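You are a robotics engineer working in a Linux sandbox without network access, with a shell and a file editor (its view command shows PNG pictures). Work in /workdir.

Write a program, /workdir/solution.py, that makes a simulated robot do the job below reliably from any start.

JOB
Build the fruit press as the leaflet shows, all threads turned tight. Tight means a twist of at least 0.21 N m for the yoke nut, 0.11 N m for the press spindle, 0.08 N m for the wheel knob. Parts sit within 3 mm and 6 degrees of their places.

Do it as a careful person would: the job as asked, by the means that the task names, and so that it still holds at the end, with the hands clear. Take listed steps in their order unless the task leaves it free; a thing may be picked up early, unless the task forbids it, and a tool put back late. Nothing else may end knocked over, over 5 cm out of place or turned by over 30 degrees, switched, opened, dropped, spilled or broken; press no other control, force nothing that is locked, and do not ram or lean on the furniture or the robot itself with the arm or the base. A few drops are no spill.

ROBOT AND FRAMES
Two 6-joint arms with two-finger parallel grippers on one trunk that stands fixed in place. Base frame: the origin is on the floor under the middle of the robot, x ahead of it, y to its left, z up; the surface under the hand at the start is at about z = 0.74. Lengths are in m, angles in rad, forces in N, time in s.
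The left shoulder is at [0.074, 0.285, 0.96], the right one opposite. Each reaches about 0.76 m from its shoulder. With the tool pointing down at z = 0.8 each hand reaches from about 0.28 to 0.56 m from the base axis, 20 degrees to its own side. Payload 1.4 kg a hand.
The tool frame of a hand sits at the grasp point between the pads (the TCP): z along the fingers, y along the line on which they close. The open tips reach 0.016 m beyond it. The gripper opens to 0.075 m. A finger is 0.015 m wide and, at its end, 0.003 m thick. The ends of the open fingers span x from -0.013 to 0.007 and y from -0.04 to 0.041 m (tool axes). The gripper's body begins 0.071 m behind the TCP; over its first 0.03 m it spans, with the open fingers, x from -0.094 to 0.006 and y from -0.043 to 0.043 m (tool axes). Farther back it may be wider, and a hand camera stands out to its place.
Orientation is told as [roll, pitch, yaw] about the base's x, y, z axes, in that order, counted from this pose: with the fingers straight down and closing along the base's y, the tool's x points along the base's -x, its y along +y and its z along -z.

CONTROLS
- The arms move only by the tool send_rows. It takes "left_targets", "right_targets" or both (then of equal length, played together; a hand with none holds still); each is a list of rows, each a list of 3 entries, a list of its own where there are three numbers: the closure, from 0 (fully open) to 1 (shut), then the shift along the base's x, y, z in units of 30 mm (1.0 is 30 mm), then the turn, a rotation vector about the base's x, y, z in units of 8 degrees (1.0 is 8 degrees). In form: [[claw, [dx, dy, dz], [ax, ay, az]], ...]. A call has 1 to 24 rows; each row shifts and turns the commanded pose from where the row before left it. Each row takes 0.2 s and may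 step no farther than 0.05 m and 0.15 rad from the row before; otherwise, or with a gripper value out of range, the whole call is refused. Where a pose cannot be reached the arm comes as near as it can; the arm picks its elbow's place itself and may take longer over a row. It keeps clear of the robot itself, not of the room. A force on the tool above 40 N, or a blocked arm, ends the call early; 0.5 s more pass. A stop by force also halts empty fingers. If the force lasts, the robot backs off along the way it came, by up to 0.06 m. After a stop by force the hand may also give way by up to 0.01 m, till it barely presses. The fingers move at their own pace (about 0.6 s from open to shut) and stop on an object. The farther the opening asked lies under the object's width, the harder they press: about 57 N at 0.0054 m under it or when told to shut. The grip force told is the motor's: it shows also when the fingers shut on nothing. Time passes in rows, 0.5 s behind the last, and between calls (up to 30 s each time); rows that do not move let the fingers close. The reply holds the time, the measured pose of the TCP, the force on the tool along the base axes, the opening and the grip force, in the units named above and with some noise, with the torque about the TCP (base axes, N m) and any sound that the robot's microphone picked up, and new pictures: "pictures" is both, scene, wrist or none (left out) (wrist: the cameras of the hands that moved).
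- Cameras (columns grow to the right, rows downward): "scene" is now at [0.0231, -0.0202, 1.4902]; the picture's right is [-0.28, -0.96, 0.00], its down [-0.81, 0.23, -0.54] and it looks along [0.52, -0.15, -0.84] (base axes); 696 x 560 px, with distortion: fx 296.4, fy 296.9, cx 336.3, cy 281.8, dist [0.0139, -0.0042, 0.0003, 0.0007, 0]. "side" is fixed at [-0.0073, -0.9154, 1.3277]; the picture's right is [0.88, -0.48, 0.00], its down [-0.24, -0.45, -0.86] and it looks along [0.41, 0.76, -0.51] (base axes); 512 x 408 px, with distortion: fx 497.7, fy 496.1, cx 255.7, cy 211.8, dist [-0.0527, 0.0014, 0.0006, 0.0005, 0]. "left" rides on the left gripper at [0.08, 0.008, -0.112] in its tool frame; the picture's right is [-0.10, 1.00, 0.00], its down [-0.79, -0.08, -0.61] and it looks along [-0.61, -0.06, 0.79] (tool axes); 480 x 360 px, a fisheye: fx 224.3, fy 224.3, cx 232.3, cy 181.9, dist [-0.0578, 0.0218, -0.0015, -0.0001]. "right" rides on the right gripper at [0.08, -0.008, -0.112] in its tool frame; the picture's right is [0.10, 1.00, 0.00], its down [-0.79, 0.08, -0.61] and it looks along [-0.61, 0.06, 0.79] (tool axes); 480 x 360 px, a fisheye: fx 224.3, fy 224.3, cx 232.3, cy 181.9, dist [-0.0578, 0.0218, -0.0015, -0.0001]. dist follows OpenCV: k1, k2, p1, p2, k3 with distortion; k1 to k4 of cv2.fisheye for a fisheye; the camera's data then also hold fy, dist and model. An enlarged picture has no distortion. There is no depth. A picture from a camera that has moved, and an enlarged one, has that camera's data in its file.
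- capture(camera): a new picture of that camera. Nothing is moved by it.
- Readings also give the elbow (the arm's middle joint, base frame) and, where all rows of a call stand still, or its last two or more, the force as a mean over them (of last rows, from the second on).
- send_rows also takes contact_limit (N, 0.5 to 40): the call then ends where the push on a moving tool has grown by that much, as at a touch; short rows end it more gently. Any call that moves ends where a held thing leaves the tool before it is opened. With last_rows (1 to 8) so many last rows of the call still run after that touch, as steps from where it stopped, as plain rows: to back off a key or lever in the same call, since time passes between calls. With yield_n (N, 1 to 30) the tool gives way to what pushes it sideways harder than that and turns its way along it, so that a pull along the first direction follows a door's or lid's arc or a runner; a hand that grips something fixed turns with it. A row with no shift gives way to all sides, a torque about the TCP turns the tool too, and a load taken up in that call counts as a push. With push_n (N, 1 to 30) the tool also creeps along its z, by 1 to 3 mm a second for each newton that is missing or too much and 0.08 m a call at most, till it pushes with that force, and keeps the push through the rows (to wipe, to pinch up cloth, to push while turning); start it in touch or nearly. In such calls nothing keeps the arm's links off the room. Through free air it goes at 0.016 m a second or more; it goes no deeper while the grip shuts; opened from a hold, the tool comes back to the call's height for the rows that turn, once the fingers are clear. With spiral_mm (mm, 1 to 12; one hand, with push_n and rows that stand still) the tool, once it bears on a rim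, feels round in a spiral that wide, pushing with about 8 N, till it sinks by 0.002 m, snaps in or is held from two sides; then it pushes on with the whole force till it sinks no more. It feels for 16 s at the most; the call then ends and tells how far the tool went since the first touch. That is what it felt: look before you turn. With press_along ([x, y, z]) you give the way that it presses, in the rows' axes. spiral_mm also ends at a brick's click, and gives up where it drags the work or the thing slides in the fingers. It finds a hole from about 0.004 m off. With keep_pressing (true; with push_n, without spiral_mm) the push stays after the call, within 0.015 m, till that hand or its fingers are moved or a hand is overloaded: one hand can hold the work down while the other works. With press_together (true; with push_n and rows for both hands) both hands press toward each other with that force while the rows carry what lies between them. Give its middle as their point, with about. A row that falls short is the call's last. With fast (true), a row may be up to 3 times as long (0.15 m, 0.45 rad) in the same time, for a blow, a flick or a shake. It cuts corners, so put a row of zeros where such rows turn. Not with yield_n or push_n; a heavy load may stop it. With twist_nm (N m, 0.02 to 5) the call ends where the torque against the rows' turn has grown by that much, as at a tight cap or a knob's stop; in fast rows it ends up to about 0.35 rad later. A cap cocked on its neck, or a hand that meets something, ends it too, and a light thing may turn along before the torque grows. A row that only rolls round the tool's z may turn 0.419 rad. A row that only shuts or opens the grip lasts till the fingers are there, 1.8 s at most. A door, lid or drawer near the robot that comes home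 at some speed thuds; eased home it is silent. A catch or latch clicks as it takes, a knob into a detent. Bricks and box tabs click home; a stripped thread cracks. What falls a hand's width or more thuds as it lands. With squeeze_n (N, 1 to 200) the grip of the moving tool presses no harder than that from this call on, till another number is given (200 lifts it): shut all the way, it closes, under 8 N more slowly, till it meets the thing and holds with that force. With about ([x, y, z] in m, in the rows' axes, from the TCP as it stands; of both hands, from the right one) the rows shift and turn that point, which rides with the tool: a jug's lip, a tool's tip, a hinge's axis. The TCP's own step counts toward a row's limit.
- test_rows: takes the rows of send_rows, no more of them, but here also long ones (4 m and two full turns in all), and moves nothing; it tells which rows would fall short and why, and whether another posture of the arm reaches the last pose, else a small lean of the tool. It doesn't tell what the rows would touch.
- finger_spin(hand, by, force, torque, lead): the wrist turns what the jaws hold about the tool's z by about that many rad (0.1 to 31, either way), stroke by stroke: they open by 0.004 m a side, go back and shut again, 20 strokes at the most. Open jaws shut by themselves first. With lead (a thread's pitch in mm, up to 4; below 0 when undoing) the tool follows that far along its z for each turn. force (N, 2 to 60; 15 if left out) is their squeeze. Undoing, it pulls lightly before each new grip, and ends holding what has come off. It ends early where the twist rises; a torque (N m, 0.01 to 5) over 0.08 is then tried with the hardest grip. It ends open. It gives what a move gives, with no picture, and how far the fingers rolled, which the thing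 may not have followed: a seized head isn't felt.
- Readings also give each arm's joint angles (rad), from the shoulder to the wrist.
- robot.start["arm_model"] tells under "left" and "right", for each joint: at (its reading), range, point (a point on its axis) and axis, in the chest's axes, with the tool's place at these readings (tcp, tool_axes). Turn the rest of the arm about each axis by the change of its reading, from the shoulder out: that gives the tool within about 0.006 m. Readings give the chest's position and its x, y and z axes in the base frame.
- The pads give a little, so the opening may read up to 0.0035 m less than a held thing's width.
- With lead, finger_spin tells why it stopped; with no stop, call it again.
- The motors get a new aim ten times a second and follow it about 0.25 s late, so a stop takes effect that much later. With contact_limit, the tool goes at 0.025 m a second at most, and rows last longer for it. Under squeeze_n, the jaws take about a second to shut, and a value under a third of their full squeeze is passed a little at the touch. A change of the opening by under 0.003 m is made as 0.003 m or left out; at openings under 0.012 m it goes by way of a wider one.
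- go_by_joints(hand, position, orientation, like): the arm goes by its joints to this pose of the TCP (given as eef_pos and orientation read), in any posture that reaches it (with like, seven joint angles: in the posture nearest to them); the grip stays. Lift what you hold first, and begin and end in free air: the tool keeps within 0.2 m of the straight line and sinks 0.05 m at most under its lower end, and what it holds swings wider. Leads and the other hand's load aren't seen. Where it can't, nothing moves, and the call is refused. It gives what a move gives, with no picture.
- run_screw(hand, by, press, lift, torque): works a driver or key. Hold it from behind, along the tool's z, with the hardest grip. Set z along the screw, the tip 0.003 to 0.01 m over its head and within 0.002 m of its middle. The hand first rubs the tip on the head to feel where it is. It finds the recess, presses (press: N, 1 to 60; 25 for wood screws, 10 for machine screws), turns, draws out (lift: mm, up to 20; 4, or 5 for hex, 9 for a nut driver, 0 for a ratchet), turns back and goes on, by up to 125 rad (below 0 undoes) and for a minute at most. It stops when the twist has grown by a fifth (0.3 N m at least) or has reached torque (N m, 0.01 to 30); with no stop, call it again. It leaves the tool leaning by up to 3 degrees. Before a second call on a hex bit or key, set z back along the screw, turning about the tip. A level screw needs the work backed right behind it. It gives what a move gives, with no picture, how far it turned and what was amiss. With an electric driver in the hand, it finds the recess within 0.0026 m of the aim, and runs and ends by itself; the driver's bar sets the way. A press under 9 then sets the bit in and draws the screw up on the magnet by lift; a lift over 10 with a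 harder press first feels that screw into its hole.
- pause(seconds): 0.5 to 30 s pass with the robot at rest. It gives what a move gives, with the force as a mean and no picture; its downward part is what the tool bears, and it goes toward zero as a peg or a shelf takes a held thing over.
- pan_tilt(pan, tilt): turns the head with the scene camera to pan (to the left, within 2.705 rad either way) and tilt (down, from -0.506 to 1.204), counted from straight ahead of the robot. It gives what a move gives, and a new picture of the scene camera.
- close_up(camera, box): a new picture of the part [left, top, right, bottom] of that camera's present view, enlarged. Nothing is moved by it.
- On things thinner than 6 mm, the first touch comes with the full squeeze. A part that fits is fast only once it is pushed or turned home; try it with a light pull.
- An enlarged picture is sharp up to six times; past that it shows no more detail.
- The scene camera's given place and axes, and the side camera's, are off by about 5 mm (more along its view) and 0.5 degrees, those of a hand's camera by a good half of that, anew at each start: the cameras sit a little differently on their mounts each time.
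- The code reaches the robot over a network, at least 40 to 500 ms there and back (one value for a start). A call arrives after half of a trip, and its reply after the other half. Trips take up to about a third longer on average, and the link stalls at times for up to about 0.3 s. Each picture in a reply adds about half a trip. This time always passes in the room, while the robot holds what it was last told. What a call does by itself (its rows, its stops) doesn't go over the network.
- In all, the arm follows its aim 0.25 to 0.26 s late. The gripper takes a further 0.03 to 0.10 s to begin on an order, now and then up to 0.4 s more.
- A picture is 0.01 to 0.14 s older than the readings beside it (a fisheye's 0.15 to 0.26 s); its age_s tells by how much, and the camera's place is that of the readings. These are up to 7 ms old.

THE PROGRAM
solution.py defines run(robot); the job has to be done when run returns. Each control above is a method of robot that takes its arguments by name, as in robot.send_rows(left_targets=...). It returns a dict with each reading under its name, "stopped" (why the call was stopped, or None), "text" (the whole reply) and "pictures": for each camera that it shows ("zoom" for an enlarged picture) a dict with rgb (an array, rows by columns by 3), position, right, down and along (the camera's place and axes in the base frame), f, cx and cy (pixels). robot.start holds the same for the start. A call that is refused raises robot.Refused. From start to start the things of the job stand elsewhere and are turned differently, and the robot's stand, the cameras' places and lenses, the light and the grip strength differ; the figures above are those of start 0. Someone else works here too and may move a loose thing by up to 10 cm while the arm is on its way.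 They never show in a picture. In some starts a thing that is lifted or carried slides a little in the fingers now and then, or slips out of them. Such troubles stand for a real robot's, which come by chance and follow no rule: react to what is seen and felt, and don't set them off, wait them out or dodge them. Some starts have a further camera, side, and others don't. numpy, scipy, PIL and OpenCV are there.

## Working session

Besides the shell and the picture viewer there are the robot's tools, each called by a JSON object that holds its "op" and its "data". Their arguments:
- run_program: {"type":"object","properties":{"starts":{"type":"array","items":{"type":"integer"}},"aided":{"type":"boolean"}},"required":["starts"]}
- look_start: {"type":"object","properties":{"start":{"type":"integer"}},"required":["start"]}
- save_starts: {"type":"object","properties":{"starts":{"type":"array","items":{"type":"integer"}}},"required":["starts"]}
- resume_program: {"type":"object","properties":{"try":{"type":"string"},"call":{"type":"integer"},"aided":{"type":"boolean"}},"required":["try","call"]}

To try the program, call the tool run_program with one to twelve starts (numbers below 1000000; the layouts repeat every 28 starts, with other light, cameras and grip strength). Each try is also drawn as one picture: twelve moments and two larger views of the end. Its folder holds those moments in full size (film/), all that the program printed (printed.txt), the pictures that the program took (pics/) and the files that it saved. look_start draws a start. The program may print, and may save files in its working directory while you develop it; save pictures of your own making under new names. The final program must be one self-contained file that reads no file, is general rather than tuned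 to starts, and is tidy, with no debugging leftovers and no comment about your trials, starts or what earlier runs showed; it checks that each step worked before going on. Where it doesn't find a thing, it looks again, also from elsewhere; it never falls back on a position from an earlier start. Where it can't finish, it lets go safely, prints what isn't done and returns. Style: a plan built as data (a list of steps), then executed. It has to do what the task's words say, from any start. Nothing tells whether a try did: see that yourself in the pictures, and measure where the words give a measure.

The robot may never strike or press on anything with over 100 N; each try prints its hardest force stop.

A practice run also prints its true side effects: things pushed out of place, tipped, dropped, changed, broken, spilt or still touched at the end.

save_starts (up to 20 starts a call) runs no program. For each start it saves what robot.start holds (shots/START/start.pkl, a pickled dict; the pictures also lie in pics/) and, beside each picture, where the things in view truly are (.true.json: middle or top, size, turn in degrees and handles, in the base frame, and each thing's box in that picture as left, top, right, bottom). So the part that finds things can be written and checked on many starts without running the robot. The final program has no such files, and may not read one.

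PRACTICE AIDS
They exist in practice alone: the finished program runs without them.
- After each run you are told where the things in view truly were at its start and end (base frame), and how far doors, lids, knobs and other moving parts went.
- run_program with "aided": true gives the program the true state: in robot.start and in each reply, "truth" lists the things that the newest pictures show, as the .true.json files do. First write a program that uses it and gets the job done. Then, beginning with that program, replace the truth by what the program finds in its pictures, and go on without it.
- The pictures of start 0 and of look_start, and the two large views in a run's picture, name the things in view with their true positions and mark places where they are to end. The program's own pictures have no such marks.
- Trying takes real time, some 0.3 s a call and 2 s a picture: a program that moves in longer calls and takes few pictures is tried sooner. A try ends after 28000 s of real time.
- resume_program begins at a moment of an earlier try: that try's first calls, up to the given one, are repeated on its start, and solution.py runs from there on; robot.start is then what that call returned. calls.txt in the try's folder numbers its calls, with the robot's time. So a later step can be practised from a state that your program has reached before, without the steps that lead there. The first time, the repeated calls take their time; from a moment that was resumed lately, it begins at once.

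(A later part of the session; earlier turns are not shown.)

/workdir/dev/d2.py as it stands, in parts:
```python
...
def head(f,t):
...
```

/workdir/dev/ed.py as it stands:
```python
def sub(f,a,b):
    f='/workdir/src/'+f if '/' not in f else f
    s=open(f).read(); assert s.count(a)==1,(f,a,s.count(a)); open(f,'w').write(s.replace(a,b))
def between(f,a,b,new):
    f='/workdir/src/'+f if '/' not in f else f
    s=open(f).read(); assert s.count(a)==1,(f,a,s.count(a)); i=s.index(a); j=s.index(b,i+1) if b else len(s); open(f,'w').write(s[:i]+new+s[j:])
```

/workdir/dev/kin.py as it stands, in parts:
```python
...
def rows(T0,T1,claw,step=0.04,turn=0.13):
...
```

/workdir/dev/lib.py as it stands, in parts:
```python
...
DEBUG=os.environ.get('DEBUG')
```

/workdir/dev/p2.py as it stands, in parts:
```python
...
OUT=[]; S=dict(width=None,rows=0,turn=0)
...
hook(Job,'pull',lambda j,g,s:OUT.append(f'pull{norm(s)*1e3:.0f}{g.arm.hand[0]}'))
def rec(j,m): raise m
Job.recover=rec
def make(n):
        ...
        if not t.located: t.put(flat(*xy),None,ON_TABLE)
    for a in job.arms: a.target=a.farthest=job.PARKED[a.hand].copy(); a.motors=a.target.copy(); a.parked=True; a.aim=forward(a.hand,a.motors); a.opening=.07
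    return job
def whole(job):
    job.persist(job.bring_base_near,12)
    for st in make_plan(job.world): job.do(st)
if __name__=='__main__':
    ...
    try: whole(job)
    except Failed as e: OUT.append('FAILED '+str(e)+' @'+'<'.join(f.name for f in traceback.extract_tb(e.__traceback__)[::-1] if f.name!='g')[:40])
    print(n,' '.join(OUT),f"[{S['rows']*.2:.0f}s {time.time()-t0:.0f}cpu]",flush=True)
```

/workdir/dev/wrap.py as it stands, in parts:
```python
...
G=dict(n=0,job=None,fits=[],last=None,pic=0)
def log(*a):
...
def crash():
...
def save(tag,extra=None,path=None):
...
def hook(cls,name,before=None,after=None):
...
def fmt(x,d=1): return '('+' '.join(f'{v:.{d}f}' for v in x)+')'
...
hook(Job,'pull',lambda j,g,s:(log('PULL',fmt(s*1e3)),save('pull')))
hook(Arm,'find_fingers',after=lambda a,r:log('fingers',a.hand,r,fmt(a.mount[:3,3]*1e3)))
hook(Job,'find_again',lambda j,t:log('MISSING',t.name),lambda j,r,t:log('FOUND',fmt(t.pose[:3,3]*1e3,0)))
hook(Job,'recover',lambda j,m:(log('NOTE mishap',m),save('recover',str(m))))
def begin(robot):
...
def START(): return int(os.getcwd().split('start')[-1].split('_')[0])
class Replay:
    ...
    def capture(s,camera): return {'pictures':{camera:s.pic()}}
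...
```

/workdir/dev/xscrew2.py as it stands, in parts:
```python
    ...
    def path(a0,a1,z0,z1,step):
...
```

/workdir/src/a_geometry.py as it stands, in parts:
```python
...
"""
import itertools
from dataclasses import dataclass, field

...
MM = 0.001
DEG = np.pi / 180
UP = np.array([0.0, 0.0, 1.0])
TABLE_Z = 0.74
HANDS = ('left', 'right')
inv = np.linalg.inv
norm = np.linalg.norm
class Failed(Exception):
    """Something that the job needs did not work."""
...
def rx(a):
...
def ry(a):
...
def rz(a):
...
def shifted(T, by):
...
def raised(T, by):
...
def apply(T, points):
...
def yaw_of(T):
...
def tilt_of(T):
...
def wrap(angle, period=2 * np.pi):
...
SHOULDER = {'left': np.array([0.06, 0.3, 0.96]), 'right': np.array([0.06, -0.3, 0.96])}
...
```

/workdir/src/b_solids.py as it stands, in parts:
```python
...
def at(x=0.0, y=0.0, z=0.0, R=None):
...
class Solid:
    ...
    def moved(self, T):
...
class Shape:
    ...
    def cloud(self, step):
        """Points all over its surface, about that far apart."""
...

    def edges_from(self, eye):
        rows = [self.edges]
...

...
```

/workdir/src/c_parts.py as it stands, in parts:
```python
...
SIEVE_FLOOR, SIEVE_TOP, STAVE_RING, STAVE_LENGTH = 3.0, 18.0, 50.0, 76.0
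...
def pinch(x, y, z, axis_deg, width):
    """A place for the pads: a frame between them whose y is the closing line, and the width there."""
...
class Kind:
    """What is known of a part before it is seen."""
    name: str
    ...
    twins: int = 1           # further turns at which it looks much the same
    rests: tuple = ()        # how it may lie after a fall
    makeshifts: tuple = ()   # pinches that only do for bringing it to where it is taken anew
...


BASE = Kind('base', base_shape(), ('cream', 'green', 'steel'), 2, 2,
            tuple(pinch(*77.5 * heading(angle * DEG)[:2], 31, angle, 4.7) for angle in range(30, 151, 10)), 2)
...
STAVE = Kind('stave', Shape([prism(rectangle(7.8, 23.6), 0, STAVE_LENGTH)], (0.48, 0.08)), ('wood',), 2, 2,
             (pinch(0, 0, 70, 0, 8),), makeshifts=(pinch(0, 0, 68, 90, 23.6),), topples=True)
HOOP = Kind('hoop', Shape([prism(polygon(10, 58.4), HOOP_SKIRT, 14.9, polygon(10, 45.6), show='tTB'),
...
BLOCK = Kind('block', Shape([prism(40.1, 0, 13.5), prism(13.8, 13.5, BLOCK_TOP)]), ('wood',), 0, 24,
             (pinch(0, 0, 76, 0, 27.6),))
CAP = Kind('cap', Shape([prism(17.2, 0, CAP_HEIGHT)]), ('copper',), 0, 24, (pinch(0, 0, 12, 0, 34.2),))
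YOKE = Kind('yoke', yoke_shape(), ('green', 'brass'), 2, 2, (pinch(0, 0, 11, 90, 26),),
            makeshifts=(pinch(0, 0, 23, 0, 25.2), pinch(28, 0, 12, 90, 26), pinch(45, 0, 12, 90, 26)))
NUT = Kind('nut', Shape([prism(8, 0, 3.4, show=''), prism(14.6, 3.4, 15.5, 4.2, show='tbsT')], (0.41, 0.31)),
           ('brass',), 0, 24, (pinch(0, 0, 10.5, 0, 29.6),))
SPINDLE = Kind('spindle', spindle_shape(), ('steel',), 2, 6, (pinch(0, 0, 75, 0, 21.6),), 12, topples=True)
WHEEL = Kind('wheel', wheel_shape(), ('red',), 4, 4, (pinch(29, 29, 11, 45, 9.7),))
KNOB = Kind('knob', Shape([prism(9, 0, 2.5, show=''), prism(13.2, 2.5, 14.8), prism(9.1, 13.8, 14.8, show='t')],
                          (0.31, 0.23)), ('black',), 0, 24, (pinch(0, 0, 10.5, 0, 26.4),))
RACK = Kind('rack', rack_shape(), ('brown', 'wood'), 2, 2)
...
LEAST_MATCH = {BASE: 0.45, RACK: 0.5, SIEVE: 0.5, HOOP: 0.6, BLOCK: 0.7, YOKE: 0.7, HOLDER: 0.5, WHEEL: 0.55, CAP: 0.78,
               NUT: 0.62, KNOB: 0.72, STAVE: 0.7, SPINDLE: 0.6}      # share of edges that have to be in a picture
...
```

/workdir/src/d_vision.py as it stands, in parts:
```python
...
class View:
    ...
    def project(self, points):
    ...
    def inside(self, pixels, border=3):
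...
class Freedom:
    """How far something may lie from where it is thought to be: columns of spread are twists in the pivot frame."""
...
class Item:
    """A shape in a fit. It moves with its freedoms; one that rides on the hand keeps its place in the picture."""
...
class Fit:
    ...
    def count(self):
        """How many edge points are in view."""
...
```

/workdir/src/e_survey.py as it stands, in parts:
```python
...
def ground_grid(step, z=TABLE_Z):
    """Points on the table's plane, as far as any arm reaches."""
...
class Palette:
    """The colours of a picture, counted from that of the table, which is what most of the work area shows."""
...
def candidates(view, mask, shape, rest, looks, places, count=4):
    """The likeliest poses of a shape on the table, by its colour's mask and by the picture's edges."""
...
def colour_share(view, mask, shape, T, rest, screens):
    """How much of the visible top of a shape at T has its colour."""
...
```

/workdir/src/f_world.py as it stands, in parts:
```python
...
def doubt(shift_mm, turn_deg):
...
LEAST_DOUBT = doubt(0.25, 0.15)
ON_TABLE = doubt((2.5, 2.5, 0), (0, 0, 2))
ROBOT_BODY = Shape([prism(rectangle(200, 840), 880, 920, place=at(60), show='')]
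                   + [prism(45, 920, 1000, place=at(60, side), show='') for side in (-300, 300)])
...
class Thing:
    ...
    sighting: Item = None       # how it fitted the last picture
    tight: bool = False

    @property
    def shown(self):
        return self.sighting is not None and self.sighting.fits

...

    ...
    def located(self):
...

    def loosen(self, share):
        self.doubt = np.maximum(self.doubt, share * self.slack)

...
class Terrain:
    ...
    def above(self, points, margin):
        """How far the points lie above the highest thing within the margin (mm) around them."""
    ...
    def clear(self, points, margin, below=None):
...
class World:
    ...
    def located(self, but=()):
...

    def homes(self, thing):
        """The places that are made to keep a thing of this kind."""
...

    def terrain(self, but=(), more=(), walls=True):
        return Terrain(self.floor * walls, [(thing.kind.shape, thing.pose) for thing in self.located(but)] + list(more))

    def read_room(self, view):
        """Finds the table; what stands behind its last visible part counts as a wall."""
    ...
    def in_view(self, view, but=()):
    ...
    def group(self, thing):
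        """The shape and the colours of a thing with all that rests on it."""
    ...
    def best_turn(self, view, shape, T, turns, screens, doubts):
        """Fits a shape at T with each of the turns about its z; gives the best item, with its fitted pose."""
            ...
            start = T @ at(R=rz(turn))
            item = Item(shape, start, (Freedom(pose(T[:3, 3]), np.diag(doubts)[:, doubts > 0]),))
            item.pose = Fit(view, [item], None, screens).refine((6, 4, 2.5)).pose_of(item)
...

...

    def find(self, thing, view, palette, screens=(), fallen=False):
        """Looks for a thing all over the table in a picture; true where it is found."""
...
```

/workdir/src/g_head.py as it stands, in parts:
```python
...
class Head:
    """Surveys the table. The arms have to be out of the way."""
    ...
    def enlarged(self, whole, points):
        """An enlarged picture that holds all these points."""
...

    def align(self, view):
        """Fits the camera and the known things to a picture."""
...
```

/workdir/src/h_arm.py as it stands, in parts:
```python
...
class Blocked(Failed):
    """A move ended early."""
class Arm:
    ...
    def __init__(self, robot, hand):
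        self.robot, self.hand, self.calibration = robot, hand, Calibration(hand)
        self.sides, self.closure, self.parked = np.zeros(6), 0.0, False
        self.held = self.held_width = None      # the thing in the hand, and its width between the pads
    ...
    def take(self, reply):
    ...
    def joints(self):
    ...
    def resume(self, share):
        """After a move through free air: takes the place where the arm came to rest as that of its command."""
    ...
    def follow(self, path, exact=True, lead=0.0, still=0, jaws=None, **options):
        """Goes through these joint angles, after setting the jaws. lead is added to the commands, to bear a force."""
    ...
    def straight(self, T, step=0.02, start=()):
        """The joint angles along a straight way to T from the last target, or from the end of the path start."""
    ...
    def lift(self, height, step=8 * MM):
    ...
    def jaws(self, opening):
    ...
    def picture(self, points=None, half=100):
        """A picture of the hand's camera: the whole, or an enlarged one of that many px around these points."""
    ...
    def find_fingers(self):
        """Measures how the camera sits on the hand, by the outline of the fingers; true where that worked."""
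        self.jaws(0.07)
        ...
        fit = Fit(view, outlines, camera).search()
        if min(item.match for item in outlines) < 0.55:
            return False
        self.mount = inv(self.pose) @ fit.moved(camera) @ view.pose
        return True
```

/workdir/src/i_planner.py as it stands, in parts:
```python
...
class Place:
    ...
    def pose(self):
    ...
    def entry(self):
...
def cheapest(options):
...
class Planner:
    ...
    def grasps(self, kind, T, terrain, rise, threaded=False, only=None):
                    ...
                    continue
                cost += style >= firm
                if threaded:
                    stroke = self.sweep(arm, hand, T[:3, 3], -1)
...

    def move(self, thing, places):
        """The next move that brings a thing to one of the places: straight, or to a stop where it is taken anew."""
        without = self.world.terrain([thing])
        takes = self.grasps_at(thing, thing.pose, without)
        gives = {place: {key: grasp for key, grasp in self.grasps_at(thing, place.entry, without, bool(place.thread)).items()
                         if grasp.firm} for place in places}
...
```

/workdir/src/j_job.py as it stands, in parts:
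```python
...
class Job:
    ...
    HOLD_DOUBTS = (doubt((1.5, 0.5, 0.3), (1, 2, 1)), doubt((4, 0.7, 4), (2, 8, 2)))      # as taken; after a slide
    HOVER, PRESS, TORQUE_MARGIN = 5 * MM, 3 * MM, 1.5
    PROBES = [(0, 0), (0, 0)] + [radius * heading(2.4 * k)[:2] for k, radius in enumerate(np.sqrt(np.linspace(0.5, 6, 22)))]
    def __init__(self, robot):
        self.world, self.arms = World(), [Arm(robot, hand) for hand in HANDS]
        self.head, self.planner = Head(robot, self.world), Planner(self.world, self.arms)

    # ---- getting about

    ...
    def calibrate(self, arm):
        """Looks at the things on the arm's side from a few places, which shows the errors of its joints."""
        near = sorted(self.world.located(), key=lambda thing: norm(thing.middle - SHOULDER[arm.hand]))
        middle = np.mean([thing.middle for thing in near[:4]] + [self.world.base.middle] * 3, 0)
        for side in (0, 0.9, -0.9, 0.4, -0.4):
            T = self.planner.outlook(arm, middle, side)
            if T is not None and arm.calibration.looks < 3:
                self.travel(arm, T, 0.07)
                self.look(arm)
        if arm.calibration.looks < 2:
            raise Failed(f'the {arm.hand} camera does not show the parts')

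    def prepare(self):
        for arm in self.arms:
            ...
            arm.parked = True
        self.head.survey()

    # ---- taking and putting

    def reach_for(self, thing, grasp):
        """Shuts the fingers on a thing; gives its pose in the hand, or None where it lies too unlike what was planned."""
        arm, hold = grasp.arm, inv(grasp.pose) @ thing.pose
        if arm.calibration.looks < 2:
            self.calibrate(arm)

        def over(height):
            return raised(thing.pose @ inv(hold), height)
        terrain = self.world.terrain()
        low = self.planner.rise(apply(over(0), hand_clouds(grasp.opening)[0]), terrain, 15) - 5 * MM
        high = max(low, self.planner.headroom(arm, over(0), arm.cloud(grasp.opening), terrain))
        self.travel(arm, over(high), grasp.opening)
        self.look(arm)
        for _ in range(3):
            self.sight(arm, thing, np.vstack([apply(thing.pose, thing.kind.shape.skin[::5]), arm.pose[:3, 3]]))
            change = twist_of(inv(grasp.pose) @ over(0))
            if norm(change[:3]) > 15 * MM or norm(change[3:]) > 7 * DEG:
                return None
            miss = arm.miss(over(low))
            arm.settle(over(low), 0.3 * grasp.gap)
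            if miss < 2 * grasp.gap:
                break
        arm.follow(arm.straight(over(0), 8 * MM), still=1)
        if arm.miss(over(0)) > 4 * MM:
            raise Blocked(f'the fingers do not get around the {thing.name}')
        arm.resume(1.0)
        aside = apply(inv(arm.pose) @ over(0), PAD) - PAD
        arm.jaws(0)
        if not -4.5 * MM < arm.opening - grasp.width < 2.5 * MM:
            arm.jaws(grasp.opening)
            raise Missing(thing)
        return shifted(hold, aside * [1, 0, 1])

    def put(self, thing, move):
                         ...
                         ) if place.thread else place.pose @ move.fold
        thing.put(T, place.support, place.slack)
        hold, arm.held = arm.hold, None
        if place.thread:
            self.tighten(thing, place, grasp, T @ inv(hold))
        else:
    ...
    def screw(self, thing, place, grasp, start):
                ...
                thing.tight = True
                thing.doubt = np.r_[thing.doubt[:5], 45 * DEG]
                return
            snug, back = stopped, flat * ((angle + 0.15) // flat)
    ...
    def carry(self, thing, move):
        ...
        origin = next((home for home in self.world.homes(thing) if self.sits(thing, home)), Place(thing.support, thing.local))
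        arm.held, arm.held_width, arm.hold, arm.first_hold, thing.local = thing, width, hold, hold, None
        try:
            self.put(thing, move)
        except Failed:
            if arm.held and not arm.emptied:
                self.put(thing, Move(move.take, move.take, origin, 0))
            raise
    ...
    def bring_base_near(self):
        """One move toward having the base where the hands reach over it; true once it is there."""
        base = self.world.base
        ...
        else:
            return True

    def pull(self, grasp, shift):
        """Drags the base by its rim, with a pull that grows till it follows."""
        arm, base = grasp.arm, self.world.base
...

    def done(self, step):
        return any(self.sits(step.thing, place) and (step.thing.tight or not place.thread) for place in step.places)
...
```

```bash
cd /workdir/dev; cat > e_.py <<'E'
from ed import *
# ---- parts: how they may lie
sub('c_parts.py',"    rests: tuple = ()        # how it may lie after a fall","    rests: tuple = ()        # how it may be turned after a fall")
sub('c_parts.py',"""             (pinch(0, 0, 70, 0, 8),), makeshifts=(pinch(0, 0, 68, 90, 23.6),), topples=True)""",
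"""             (pinch(0, 0, 70, 0, 8),), rests=tuple(turn(lean * DEG) for turn in (ry, rx) for lean in (90, 72, 50, 25)),
             makeshifts=tuple(pinch(x, 0, 68, 90, 23.6) for x in (0, 4, 6.5)), topples=True)""")
sub('c_parts.py',"(pinch(0, 0, 76, 0, 27.6),))","(pinch(0, 0, 76, 0, 27.6),), rests=(ry(110.5 * DEG),))")
sub('c_parts.py',"(pinch(0, 0, 12, 0, 34.2),))","(pinch(0, 0, 12, 0, 34.2),), rests=ON_ITS_SIDE)")
sub('c_parts.py',"(pinch(0, 0, 11, 90, 26),),\n","(pinch(0, 0, 11, 90, 26),), rests=(rx(np.pi / 2),),\n")
sub('c_parts.py',"(pinch(0, 0, 10.5, 0, 29.6),))","(pinch(0, 0, 10.5, 0, 29.6),), rests=ON_ITS_SIDE)")
sub('c_parts.py',"(pinch(0, 0, 10.5, 0, 26.4),))","(pinch(0, 0, 10.5, 0, 26.4),), rests=ON_ITS_SIDE)")
sub('c_parts.py',"(pinch(0, 0, 75, 0, 21.6),), 12, topples=True)","(pinch(0, 0, 75, 0, 21.6),), 12, (ry(85.5 * DEG),),\n               (pinch(0, 0, 75, 30, 23.5),), topples=True)")
sub('c_parts.py',"BASE = Kind('base'","ON_ITS_SIDE = (ry(np.pi / 2),)\nBASE = Kind('base'")
sub('b_solids.py','''    def edges_from(self, eye):''','''    def lying(self, R):
        """The pose in which it lies on the ground, turned by R, with its middle over the origin."""
        skin = self.skin @ R.T
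        return pose(-np.r_[(R @ self.centre)[:2], skin[:, 2].min()], R)

    def edges_from(self, eye):''')
# ---- world
sub('f_world.py',"ON_TABLE = doubt((2.5, 2.5, 0), (0, 0, 2))\n","ON_TABLE, FALLEN = doubt((2.5, 2.5, 0), (0, 0, 2)), doubt(2.5, 4)\n")
sub('f_world.py',"    tight: bool = False\n","    tight: bool = False\n    bound: 'Place' = None       # where it was last taken to\n    trace: np.ndarray = None    # the point near which it got lost\n")
sub('f_world.py',"    def loosen(self, share):","    def lose(self, trace):\n        self.support, self.local, self.trace = None, None, trace\n\n    def loosen(self, share):")
sub('f_world.py',"    def homes(self, thing):","""    def missing(self):
        return [thing for thing in self.things if thing.local is None]

    def homes(self, thing):""")
between('f_world.py',"    def find(self, thing, view, palette",None,'''    def unexplained(self, view, colours):
        """A mask without the known things of these colours."""
        mask = np.ones(view.size[::-1], np.uint8)
        for thing in self.in_view(view):
            for solid in thing.kind.shape.solids if thing.kind.colours[0] in colours else ():
                pixels = view.project(apply(thing.pose, solid.skin))
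                if solid.hole is None and view.inside(pixels).any():
                    cv2.fillConvexPoly(mask, cv2.convexHull(pixels.astype(np.int32)), 0)
        return mask

    def guesses(self, thing, view, mask, terrain):
        """Likely poses of a thing in a picture: each with how it rests there, and how far it may be off."""
        shape, _, looks = self.group(thing)
        places, level = ground_grid(0.008), doubt((3, 3, 0), (0, 0, 4))
        for T in candidates(view, mask, shape, np.eye(4), looks, places[terrain.above(places, 6) > -MM]):
            yield T, np.eye(4), level
        if thing.trace is not None:
            for home in self.homes(thing) + [thing.bound] * bool(thing.bound):
                yield home.entry, np.eye(4), level
            places = places[norm(places[:, :2] - thing.trace[:2], axis=1) < 0.25]
            heights = -terrain.above(places, 8)
            places = np.vstack([places, (places + np.outer(heights, UP))[heights > 4 * MM]])
            for R in (np.eye(3), *thing.kind.rests):
                for T in candidates(view, mask, shape, shape.lying(R), looks if R[2, 2] == 1 else 1, places):
                    yield T, shape.lying(R), 1.5 * FALLEN

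    def find(self, thing, view, palette, screens=()):
        """Looks for a thing all over a picture; true where it is found."""
        shape, colours, looks = self.group(thing)
        mask, screens = palette.mask(colours) * self.unexplained(view, colours), self.screens(view) + list(screens)
        terrain, best = self.terrain(walls=False), (0.0, None, None)
        for T, rest, doubts in self.guesses(thing, view, mask, terrain):
            item = self.best_turn(view, shape, T, [0], screens, doubts)
            share, skin = colour_share(view, mask, shape, item.pose, rest, screens), apply(item.pose, shape.skin)
            lies = np.mean(terrain.above(skin, 0) > -2 * MM - doubts[2]) > 0.85 and terrain.above(skin, 3).min() < 6 * MM
            strayed = 0 if thing.trace is None else max(0, norm(T[:2, 3] - thing.trace[:2]) - 0.12)
            score = item.match + 0.4 * share - 0.5 * strayed - 0.06 * bool(doubts[2])
            if DEBUG: print(thing.name,item.pose[:3,3],round(np.degrees(tilt_of(item.pose))),round(item.match,2),round(share,2),item.seen,lies,round(score,2))
            if lies and share > 0.3 and score > best[0] and item.seen > 0.4 * Fit(view, [Item(shape, item.pose)]).count():
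                best = (score, item, doubts)
        _, item, doubts = best
        if item and thing.kind.twins > 1:
            turns = np.arange(thing.kind.twins) * 2 * np.pi / thing.kind.twins / max(looks, 1)
            item = self.best_turn(view, shape, item.pose, turns, screens, doubts)
        if item is None or item.match < LEAST_MATCH[thing.kind]:
            return False
        self.set_at(thing, item.pose, FALLEN if doubts[2] else ON_TABLE)
        return True

    def set_at(self, thing, T, slack):
        """Takes it that a thing lies at about T: in a place that is made for it, if there is one."""
        for home in self.homes(thing) + [thing.bound] * bool(thing.bound):
            if home.support and norm(T[:3, 3] - home.entry[:3, 3]) < 5 * MM and tilt_of(T) < 6 * DEG:
                turn = yaw_of(inv(home.entry) @ T)
                turn -= 0 if home.thread else wrap(turn, 2 * np.pi / thing.kind.folds)
                return thing.put(home.entry @ at(R=rz(turn)), home.support, home.slack)
        thing.put(T, None, slack)
        thing.loosen(3 if slack is ON_TABLE else 1.5)

    def find_missing(self, view, screens=()):
        palette = Palette(view)
        for thing in self.missing():
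            self.find(thing, view, palette, screens)
''')
sub('f_world.py',"item = Item(shape, start, (Freedom(pose(T[:3, 3]), np.diag(doubts)[:, doubts > 0]),))","item = Item(shape, start, (Freedom(pose(apply(T, shape.centre)), np.diag(doubts)[:, doubts > 0]),))")
between('g_head.py',"    def align(self, view):",None,'''    def align(self, view, wanted=()):
        """Fits the camera and the known things to a picture."""
        camera = Freedom(view.pose, np.diag(self.doubt))
        fit = self.world.fit(view, camera, wanted=wanted)
        if fit:
            aligned = fit.moved(camera) @ view.pose
            self.error, view.pose, self.doubt = self.error @ inv(view.pose) @ aligned, aligned, doubt(4, 0.4)

    def table_view(self, whole):
        table = self.world.table
        near = np.min([norm(table[:, :2] - SHOULDER[hand][:2], axis=1) for hand in HANDS], 0) < 0.76
        return self.enlarged(whole, table[near & (np.abs(table[:, 1]) < 0.7)])

    def survey(self):
        """Finds the table and the things on it."""
        whole = self.whole()
        self.world.read_room(whole)
        view = self.table_view(whole)
        self.world.find_missing(view)
        self.align(view)
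        whole.pose = view.pose
        self.world.read_room(whole)

    def check(self, suspects):
        """Looks at the table anew. Gives the suspects and the loose things that it does not show in their places."""
        view = self.table_view(self.whole())
        self.align(view, suspects)
        return view, [thing for thing in self.world.located() if thing in suspects and not thing.shown
                      or not thing.support and thing.sighting and thing.sighting.seen >= 12 and thing.sighting.match < 0.35]
''')
# ---- arm
sub('h_arm.py',"self.sides, self.closure, self.parked = np.zeros(6), 0.0, False","self.sides, self.closure, self.parked, self.mount_known = np.zeros(6), 0.0, False, False")
sub('h_arm.py','by the outline of the fingers; true where that worked."""','by the outline of the fingers."""')
sub('h_arm.py','''        if min(item.match for item in outlines) < 0.55:
            return False
        self.mount = inv(self.pose) @ fit.moved(camera) @ view.pose
        return True''','''        if min(item.match for item in outlines) > 0.55:
            self.mount, self.mount_known = inv(self.pose) @ fit.moved(camera) @ view.pose, True''')
# ---- planner
sub('i_planner.py',"                cost += style >= firm\n","                cost += (style >= firm) * (1 + 0.01 * (style - firm))\n")
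sub('i_planner.py','''    def move(self, thing, places):
        """The next''','''    def choose_end(self, stave):
        """Of a stave that lies, either end may become the top: takes the one that is easier to get at."""
        def cost(T):
            takes = self.grasps_at(stave, T, without).values()
            return min([take.cost + (tilt_of(inv(T) @ take.pose) / (25 * DEG)) ** 2 for take in takes], default=np.inf)
        without = self.world.terrain([stave])
        stave.local = min(stave.local, stave.local @ at(z=STAVE_LENGTH, R=ry(np.pi)), key=cost)

    def move(self, thing, places):
        """The next''')
sub('i_planner.py','''        without = self.world.terrain([thing])
        takes = self.grasps_at(thing, thing.pose, without)
        gives =''','''        if thing.kind is STAVE and not thing.support:
            self.choose_end(thing)
        without = self.world.terrain([thing])
        takes = self.grasps_at(thing, thing.pose, without)
        gives =''')
# ---- job
sub('j_job.py',"self.head, self.planner = Head(robot, self.world), Planner(self.world, self.arms)\n","self.head, self.planner = Head(robot, self.world), Planner(self.world, self.arms)\n        self.base_near = False\n")
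sub('j_job.py',"""                self.travel(arm, T, 0.07)
                self.look(arm)
""","""                self.travel(arm, T, 0.07)
                if not arm.mount_known:
                    arm.find_fingers()
                self.look(arm)
""")
sub('j_job.py',"""        self.head.survey()

    # ---- taking""",'''        self.head.survey()
        self.search()
        if not self.world.base.located:
            raise Failed('the press base cannot be found')

    def search(self):
        """Looks with the hands' cameras for what is missing: first where it got lost, or where the head sees least."""
        world = self.world
        traces = [np.r_[thing.trace[:2], TABLE_Z] for thing in world.missing() if thing.trace is not None]
        points = [point for point in ground_grid(0.15) if point[0] > 0.15 and any(
            norm(point - middle) < 0.25 for middle in traces or [thing.middle for thing in world.located()])]
        for point in traces + sorted(points, key=lambda point: min([norm(point - trace) for trace in traces], default=point[0])):
            for arm in sorted(self.arms, key=lambda arm: norm(point - SHOULDER[arm.hand])) if world.missing() else ():
                if self.planner.outlook(arm, point) is not None:
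                    with contextlib.suppress(Failed):
                        self.calibrate(arm)
                        self.travel(arm, self.planner.outlook(arm, point), 0.07)
                        world.find_missing(self.look(arm), arm.screens())
                    break

    def find_again(self, suspects=()):
        """Checks the things on the table and the suspects, and looks for all that are not where they were.

        One that shows nowhere else is taken to be in its place still."""
        for arm in self.arms:
            self.park(arm)
        view, gone = self.head.check(suspects)
        before = [(thing, thing.support, thing.local, thing.middle) for thing in gone]
        for thing, _, _, middle in before:
            thing.lose(middle)
        self.world.find_missing(view)
        self.search()
        for thing, support, local, _ in before:
            if thing.local is None:
                thing.support, thing.local = support, local

    # ---- taking''')
sub('j_job.py','''shows the errors of its joints."""
''','''shows the errors of its joints."""
        if arm.calibration.looks >= 2:
            return
''')
sub('j_job.py',"""        if arm.calibration.looks < 2:
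            self.calibrate(arm)

""","""        self.calibrate(arm)

""")
sub('j_job.py',"""        thing.put(T, place.support, place.slack)
        hold, arm.held""","""        thing.put(T, place.support, place.slack)
        if thing.kind is SPINDLE and not grasp.firm:
            thing.forget_turn()
        hold, arm.held""")
sub('j_job.py',"                thing.doubt = np.r_[thing.doubt[:5], 45 * DEG]\n","                thing.forget_turn()\n")
sub('f_world.py',"    def loosen(self, share):","    def forget_turn(self):\n        self.doubt = np.r_[self.doubt[:5], 45 * DEG]\n\n    def loosen(self, share):")
sub('j_job.py',"thing.local = thing, width, hold, hold, None\n","thing.local = thing, width, hold, hold, None\n        thing.bound = move.place\n")
sub('j_job.py',"""            if arm.held and not arm.emptied:
                self.put(thing, Move""","""            if arm.held and not arm.emptied and tilt_of(origin.pose) < 5 * DEG:
                self.put(thing, Move""")
sub('j_job.py','''over it; true once it is there."""''','''over it."""''')
sub('j_job.py',"""        else:
            return True

    def pull""","""        else:
            self.base_near = True

    def pull""")
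between('j_job.py',"    def done(self, step):",None,'''    def left(self, step):
        """The things of a step that are not yet as it wants them."""
        if not step.places:
            return [] if self.base_near else step.things
        return [thing for thing in step.things
                if not any(self.sits(thing, place) and (thing.tight or not place.thread) for place in step.places)]

    def advance(self, thing, step):
        """Makes the next move that brings a thing on."""
        if not thing.located:
            raise Missing(thing)
        free = [place for place in step.places if not any(
            self.sits(other, place) or self.on_thread(other, place) for other in step.things if other is not thing)]
        started = [place for place in free if self.on_thread(thing, place)]
        if not step.places:
            self.bring_base_near()
        elif started:
            self.go_on_screwing(thing, started[0])
        else:
            self.carry(thing, self.planner.move(thing, free))

    def empty_hands(self):
        """Lowers what a hand still holds onto whatever is under it, and lets go."""
        for arm in self.arms:
            if arm.held:
                thing, terrain = arm.held, self.world.terrain()
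                if not arm.emptied:
                    with contextlib.suppress(Failed):
                        drop = terrain.above(apply(arm.pose, arm.cloud()), 1).min()
                        arm.follow(arm.straight(raised(arm.pose, -max(drop, 0)), 8 * MM), still=1)
                thing.lose(apply(arm.pose @ arm.hold, thing.kind.shape.centre))
                arm.held = None
                arm.jaws(arm.held_width + 8 * MM)
                arm.lift(0.04)

    def recover(self, mishap):
        """Gets the hands empty and finds out where the things are that the mishap has put in doubt."""
        self.empty_hands()
        if isinstance(mishap, Missing) and mishap.thing.located:
            self.find_again([next(link for link in mishap.thing.stack if link is mishap.thing or not link.shown)])
        elif isinstance(mishap, Missing) or any(thing.trace is not None for thing in self.world.missing()):
            self.find_again()

    def do(self, step):
        """Does a step, and goes on till it has seen it done. A thing that gives trouble waits for the others."""
        order = sorted(step.things, key=lambda thing: -thing.middle[0] if thing.located else 0)
        mishaps, mishap, thing = dict.fromkeys(order, 0), None, order[0]
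        for _ in range(14 + 3 * len(order)):
            try:
                if mishap:
                    self.recover(mishap)
                mishap, left = None, self.left(step)
                if not left:
                    return
                thing = min(left, key=lambda thing: (mishaps[thing], order.index(thing)))
                self.planner.whim = min(mishaps[thing], 3)
                self.advance(thing, step)
            except Failed as trouble:
                mishap = trouble
                mishaps[thing] += 1
                if mishaps[thing] > self.MOST_MISHAPS:
                    raise
        raise Failed(f'too many attempts to {step.text}')

    def retire(self):
        """Gets the hands empty and clear."""
        for action in (self.empty_hands, *(lambda arm=arm: self.park(arm) for arm in self.arms)):
            with contextlib.suppress(Failed, self.head.robot.Refused):
                action()
''')
sub('j_job.py',"HOVER, PRESS, TORQUE_MARGIN = 5 * MM, 3 * MM, 1.5","HOVER, PRESS, TORQUE_MARGIN, MOST_MISHAPS = 5 * MM, 3 * MM, 1.5, 6")
sub('a_geometry.py',"import itertools\nfrom dataclasses import dataclass, field","import contextlib\nimport itertools\nfrom dataclasses import dataclass")
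# ---- dev
sub('/workdir/dev/p2.py',"    job.persist(job.bring_base_near,12)\n","")
sub('/workdir/dev/p2.py',"def rec(j,m): raise m","def rec(j,m): raise KeyError(m)")
sub('/workdir/dev/p2.py',"    except Failed as e: OUT.append('FAILED '+str(e)+' @'+'<'.join(f.name for f in traceback.extract_tb(e.__traceback__)","    except KeyError as e: e=e.args[0]; OUT.append('FAILED '+str(e)+' @'+'<'.join(f.name for f in traceback.extract_tb(e.__traceback__)")
sub('/workdir/dev/wrap.py',"hook(Job,'find_again',lambda j,t:log('MISSING',t.name),lambda j,r,t:log('FOUND',fmt(t.pose[:3,3]*1e3,0)))",
"""hook(Job,'find_again',lambda j,s=():log('MISSING',[t.name for t in [*s,*j.world.missing()]]),lambda j,r,s=():log('NOTE still missing',[t.name for t in j.world.missing()]))
hook(World,'set_at',after=lambda w,r,t,T,s:log('FOUND' if w.spare is not None else 'found',t.name,fmt(t.middle*1e3,0),f'tilt {np.degrees(tilt_of(t.pose)):.0f}',t.support and t.support.name))
hook(Job,'do',lambda j,s:log('STEP',s.text))""")
sub('/workdir/dev/wrap.py',"log('fingers',a.hand,r,","log('fingers',a.hand,a.mount_known,")
E
python3 e_.py; grep -n "field" ../src/*.py | head; export OMP_NUM_THREADS=1 OPENBLAS_NUM_THREADS=1; cat allsurvey.sh; bash allsurvey.sh 2>&1 | cut -c1-170
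```

```text
export OMP_NUM_THREADS=1 OPENBLAS_NUM_THREADS=1; cd /workdir/dev
python3 s2.py 008_start{0..9} > /tmp/sa.txt 2>&1 & python3 s2.py 008_start{10,11} 011_start{12..19} > /tmp/sb.txt 2>&1; wait; cat /tmp/sa.txt /tmp/sb.txt | sed 's/array//g'
0 6 missing [] base87 rack85 siev72 hoop85 bloc92 yoke91 hold87 whee81 cap94 nut78 nut77 knob89 spin52 err 10.0
1 7 missing ['thrust cap'] base87 rack82 siev76 hoop81 bloc93 yoke94 hold88 whee79 nut71 nut71 knob89 spin51 err 11.0
2 6 missing [] base89 rack77 siev78 hoop86 bloc92 yoke94 hold92 whee79 cap91 nut87 nut75 knob90 spin55 err 11.0
3 6 missing [] base86 rack86 siev69 hoop86 bloc92 yoke92 hold86 whee81 cap90 nut82 nut81 knob80 spin55 err 10.0
4 7 missing [] base88 rack86 siev76 hoop87 bloc92 yoke94 hold89 whee80 cap93 nut84 nut81 knob88 spin49 err 11.0
5 6 missing [] base87 rack83 siev82 hoop81 bloc89 yoke93 hold87 whee80 cap87 nut76 nut69 knob77 spin45 err 10.0
6 7 missing [] base88 rack85 siev76 hoop84 bloc93 yoke91 hold86 whee79 cap91 nut73 nut72 knob90 spin48 err 10.0
7 6 missing ['thrust cap', 'second nut', 'knob'] base89 rack85 siev79 hoop86 bloc92 yoke91 hold89 whee82 nut79 spin51 err 10.0
8 6 missing [] base88 rack84 siev78 hoop86 bloc92 yoke94 hold95 whee82 cap92 nut80 nut71 knob87 spin57 err 10.0
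9 6 missing [] base87 rack79 siev84 hoop85 bloc90 yoke94 hold90 whee81 cap88 nut83 nut76 knob85 spin49 err 10.0
10 7 missing [] base87 rack85 siev76 hoop84 bloc90 yoke93 hold90 whee80 cap83 nut79 nut72 knob87 spin47 err 10.0
11 7 missing [] base88 rack86 siev77 hoop85 bloc92 yoke91 hold88 whee80 cap94 nut84 nut84 knob89 spin50 err 11.0
12 9 missing ['hand wheel'] base87 rack88 siev79 hoop82 bloc89 yoke90 hold90 cap92 nut79 nut76 knob90 spin50 err 8.0
13 9 missing [] base88 rack84 siev81 hoop87 bloc91 yoke93 hold88 whee79 cap91 nut83 nut75 knob87 spin45 err 10.0
14 8 missing [] base85 rack87 siev69 hoop86 bloc93 yoke92 hold90 whee78 cap88 nut79 nut76 knob90 spin53 err 10.0
15 9 missing [] base86 rack84 siev80 hoop83 bloc91 yoke92 hold89 whee80 cap90 nut74 nut78 knob87 spin48 err 10.0
16 9 missing [] base88 rack87 siev75 hoop84 bloc92 yoke91 hold85 whee83 cap91 nut87 nut84 knob89 spin47 err 11.0
17 9 missing [] base87 rack84 siev77 hoop81 bloc91 yoke92 hold90 whee81 cap87 nut79 nut77 knob87 spin52 err 10.0
18 9 missing [] base87 rack85 siev79 hoop77 bloc90 yoke92 hold89 whee81 cap91 nut76 nut71 knob88 spin56 err 10.0
19 8 missing [] base88 rack85 siev73 hoop87 bloc92 yoke95 hold86 whee84 cap91 nut80 nut74 knob90 spin55 err 11.0
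```

```bash
cd /workdir/dev; cat > e_.py <<'E'
from ed import *
sub('f_world.py',"    def terrain(self, but",'''    def seats(self, thing):
        """The places into which a thing may have dropped."""
        return [place for place in self.homes(thing) + [thing.bound] if place and place.support and place.support.located]

    def terrain(self, but''')
sub('f_world.py',"""            for home in self.homes(thing) + [thing.bound] * bool(thing.bound):
                yield home.entry,""","""            for seat in self.seats(thing):
                yield seat.entry,""")
between('f_world.py',"        for home in self.homes(thing) + [thing.bound] * bool(thing.bound):\n            if home.support","        thing.put(T, None, slack)",
'''        for seat in self.seats(thing):
            if norm(T[:3, 3] - seat.entry[:3, 3]) < 5 * MM and tilt_of(T) < 6 * DEG:
                turn = yaw_of(inv(seat.entry) @ T)
                turn -= 0 if seat.thread else wrap(turn, 2 * np.pi / thing.kind.folds)
                thing.put(seat.entry @ at(R=rz(turn)), seat.support, seat.slack)
                return
''')
sub('j_job.py',"        thing.bound = move.place\n","        thing.bound, thing.tight = move.place, False\n")
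E
python3 e_.py
cat > drop.py <<'E'
# dev only: lets a carried thing go after some rows, to practise finding it
from wrap import *
send0=Arm._send
def send(a,rows,**k):
    n=G.get('drop')
    if n is None or not a.held: return send0(a,rows,**k)
    if n>=len(rows): G['drop']=n-len(rows); return send0(a,rows,**k)
    G['drop']=None; c=1-(a.held_width+5*MM)/WIDEST
    try: send0(a,rows[:n]+[[c]+r[1:] for r in rows[n:n+2]]+[[1,[0,0,0],[0,0,0]]]*3,**k)
    except Blocked: pass
    a.resume(1.0); a.take(a.robot.pause(seconds=1)); log('NOTE dropped',a.held.name,'from',fmt((apply(a.pose@a.hold,a.held.kind.shape.centre)-UP*TABLE_Z)*1e3,0))
    raise Blocked('dropped')
Arm._send=send
def bfind(w,view,screens=()):
    if w.spare is None: return
    os.makedirs('finds',exist_ok=True); G['view']=view
    v=dict(rgb=cv2.imencode('.png',view.rgb)[1],f=view.focal[0],fy=view.focal[1],cx=view.centre[0],cy=view.centre[1],model=view.model,dist=view.dist,position=view.pose[:3,3],right=view.pose[:3,0],down=view.pose[:3,1],along=view.pose[:3,2])
    save('',(v,[(i.shape is PALM,i.pose) for i in screens]),f"finds/{G['n']:04d}.pkl")
hook(World,'find_missing',bfind)
def show_truth(robot,p):
    t=robot._r.capture(camera='scene').get('truth') or []; G['n']+=1
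    t=sorted([x for x in t if 'centre' in x],key=lambda x:norm(np.array(x['centre'][:2])-p[:2]))[:6]
    for x in t: log('TRUTH',{k:v for k,v in x.items() if k!='box'})
E
cat > ../solution.py <<'E'
import sys
sys.path.insert(0,'/workdir/dev')
from drop import *
def run(robot):
    try:
        job,_=begin(robot); w=job.world; rng=np.random.default_rng(START()); R=job.head.robot
        more={0:[w.spindle,w.cap,w.sieve],2:[w.spindle,w.nuts[0],w.block],3:[w.knob,w.yoke,w.wheel],4:[w.hoop,w.nuts[0],w.cap]}[START()]
        for thing in [w.staves[k] for k in (0,7,4,9)]+more:
            try:
                take=cheapest(job.planner.grasps_at(thing,thing.pose,w.terrain([thing])).values())
                if not take: log('NOTE no take',thing.name); continue
                arm=take.arm; hold=job.reach_for(thing,take)
                if hold is None: continue
                arm.held,arm.held_width,arm.hold,arm.first_hold,thing.local=thing,take.width,hold,hold,None
                G['drop']=int(rng.integers(2,11)); log('NOTE drop',thing.name,'after',G['drop'])
                T=arm.pose; d=SHOULDER[arm.hand]*[1,0,0]+[.3,0,0]-T[:3,3]*[1,1,0]
                job.travel(arm,shifted(T,d/norm(d)*.12+UP*.05)); G['drop']=0; arm.lift(.01)
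            except Failed as m:
                G['drop']=None
                try:
                    job.recover(m)
                    if thing.located:
                        show_truth(R,thing.middle); a=take.arm; T=job.planner.outlook(a,thing.middle*[1,1,0]+UP*TABLE_Z)
                        if T is not None: job.travel(a,T,.07); v=job.look(a,[thing]); bfind(w,v,a.screens())
                    else: show_truth(R,thing.trace)
                except Failed: crash()
    except Exception: crash()
E
cd ..; export OMP_NUM_THREADS=1 OPENBLAS_NUM_THREADS=1; python3 -c "import solution"; cd dev; python3 p2.py 12 0
```

```text
Traceback (most recent call last):
  File "/workdir/dev/p2.py", line 43, in <module>
    try: whole(job)
         ~~~~~^^^^^
  File "/workdir/dev/p2.py", line 39, in whole
    for st in make_plan(job.world): job.do(st)
                                    ~~~~~~^^^^
  File "/workdir/dev/wrap.py", line 41, in g
    r=f(s,*a,**k)
  File "/workdir/src/j_job.py", line 424, in do
    self.advance(thing, step)
    ~~~~~~~~~~~~^^^^^^^^^^^^^
  File "/workdir/src/j_job.py", line 383, in advance
    self.bring_base_near()
    ~~~~~~~~~~~~~~~~~~~~^^
  File "/workdir/src/j_job.py", line 323, in bring_base_near
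    self.carry(in_way[0], self.planner.move_aside(in_way[0], way, goal[:3, 3]))
    ~~~~~~~~~~^^^^^^^^^^^^^^^^^^^^^^^^^^^^^^^^^^^^^^^^^^^^^^^^^^^^^^^^^^^^^^^^^
  File "/workdir/dev/wrap.py", line 41, in g
    r=f(s,*a,**k)
  File "/workdir/dev/wrap.py", line 41, in g
    r=f(s,*a,**k)
  File "/workdir/src/j_job.py", line 296, in carry
    hold = self.reach_for(thing, move.take)
  File "/workdir/dev/wrap.py", line 41, in g
    r=f(s,*a,**k)
  File "/workdir/src/j_job.py", line 148, in reach_for
    self.calibrate(arm)
    ~~~~~~~~~~~~~~^^^^^
  File "/workdir/src/j_job.py", line 97, in calibrate
    arm.find_fingers()
    ~~~~~~~~~~~~~~~~^^
  File "/workdir/dev/wrap.py", line 41, in g
    r=f(s,*a,**k)
  File "/workdir/src/h_arm.py", line 266, in find_fingers
    view = self.picture(np.array([apply(self.pose, (0, side * 0.04, 0)) for side in FINGERS]), 80)
  File "/workdir/src/h_arm.py", line 259, in picture
    view = View(self.robot.close_up(camera=self.hand, box=box)['pictures']['zoom'])
                ^^^^^^^^^^^^^^^^^^^
AttributeError: 'R0' object has no attribute 'close_up'
```

```bash
cd /workdir/dev; export OMP_NUM_THREADS=1 OPENBLAS_NUM_THREADS=1; sed -i 's/a.opening=.07$/a.opening=.07; a.mount_known=True/' p2.py; python3 p2.py 12 0
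```

```text
12 cap:l0> nut:l0> pull170l sieve:l0 r30 r20 r20 r10 r10 r10 r20 r10 r20 l30 hoop:l0 block:l40 cap:l0 FAILED there is no way to bring the yoke to its place @move<advance<do [588s 24cpu]
0 cap:r0> knob:r10> pull120r sieve:r0 r0 r0 r0 r10 r10 r10 r10 r10 r10G6 r20 hoop:l50 block:r10 cap:r0 yoke:r0 nut:l30s1.8 nut:r0s3.2 spind:r20s2.3 wheel:l40 knob:r10g6s2.7 [1293s 24cpu]
```

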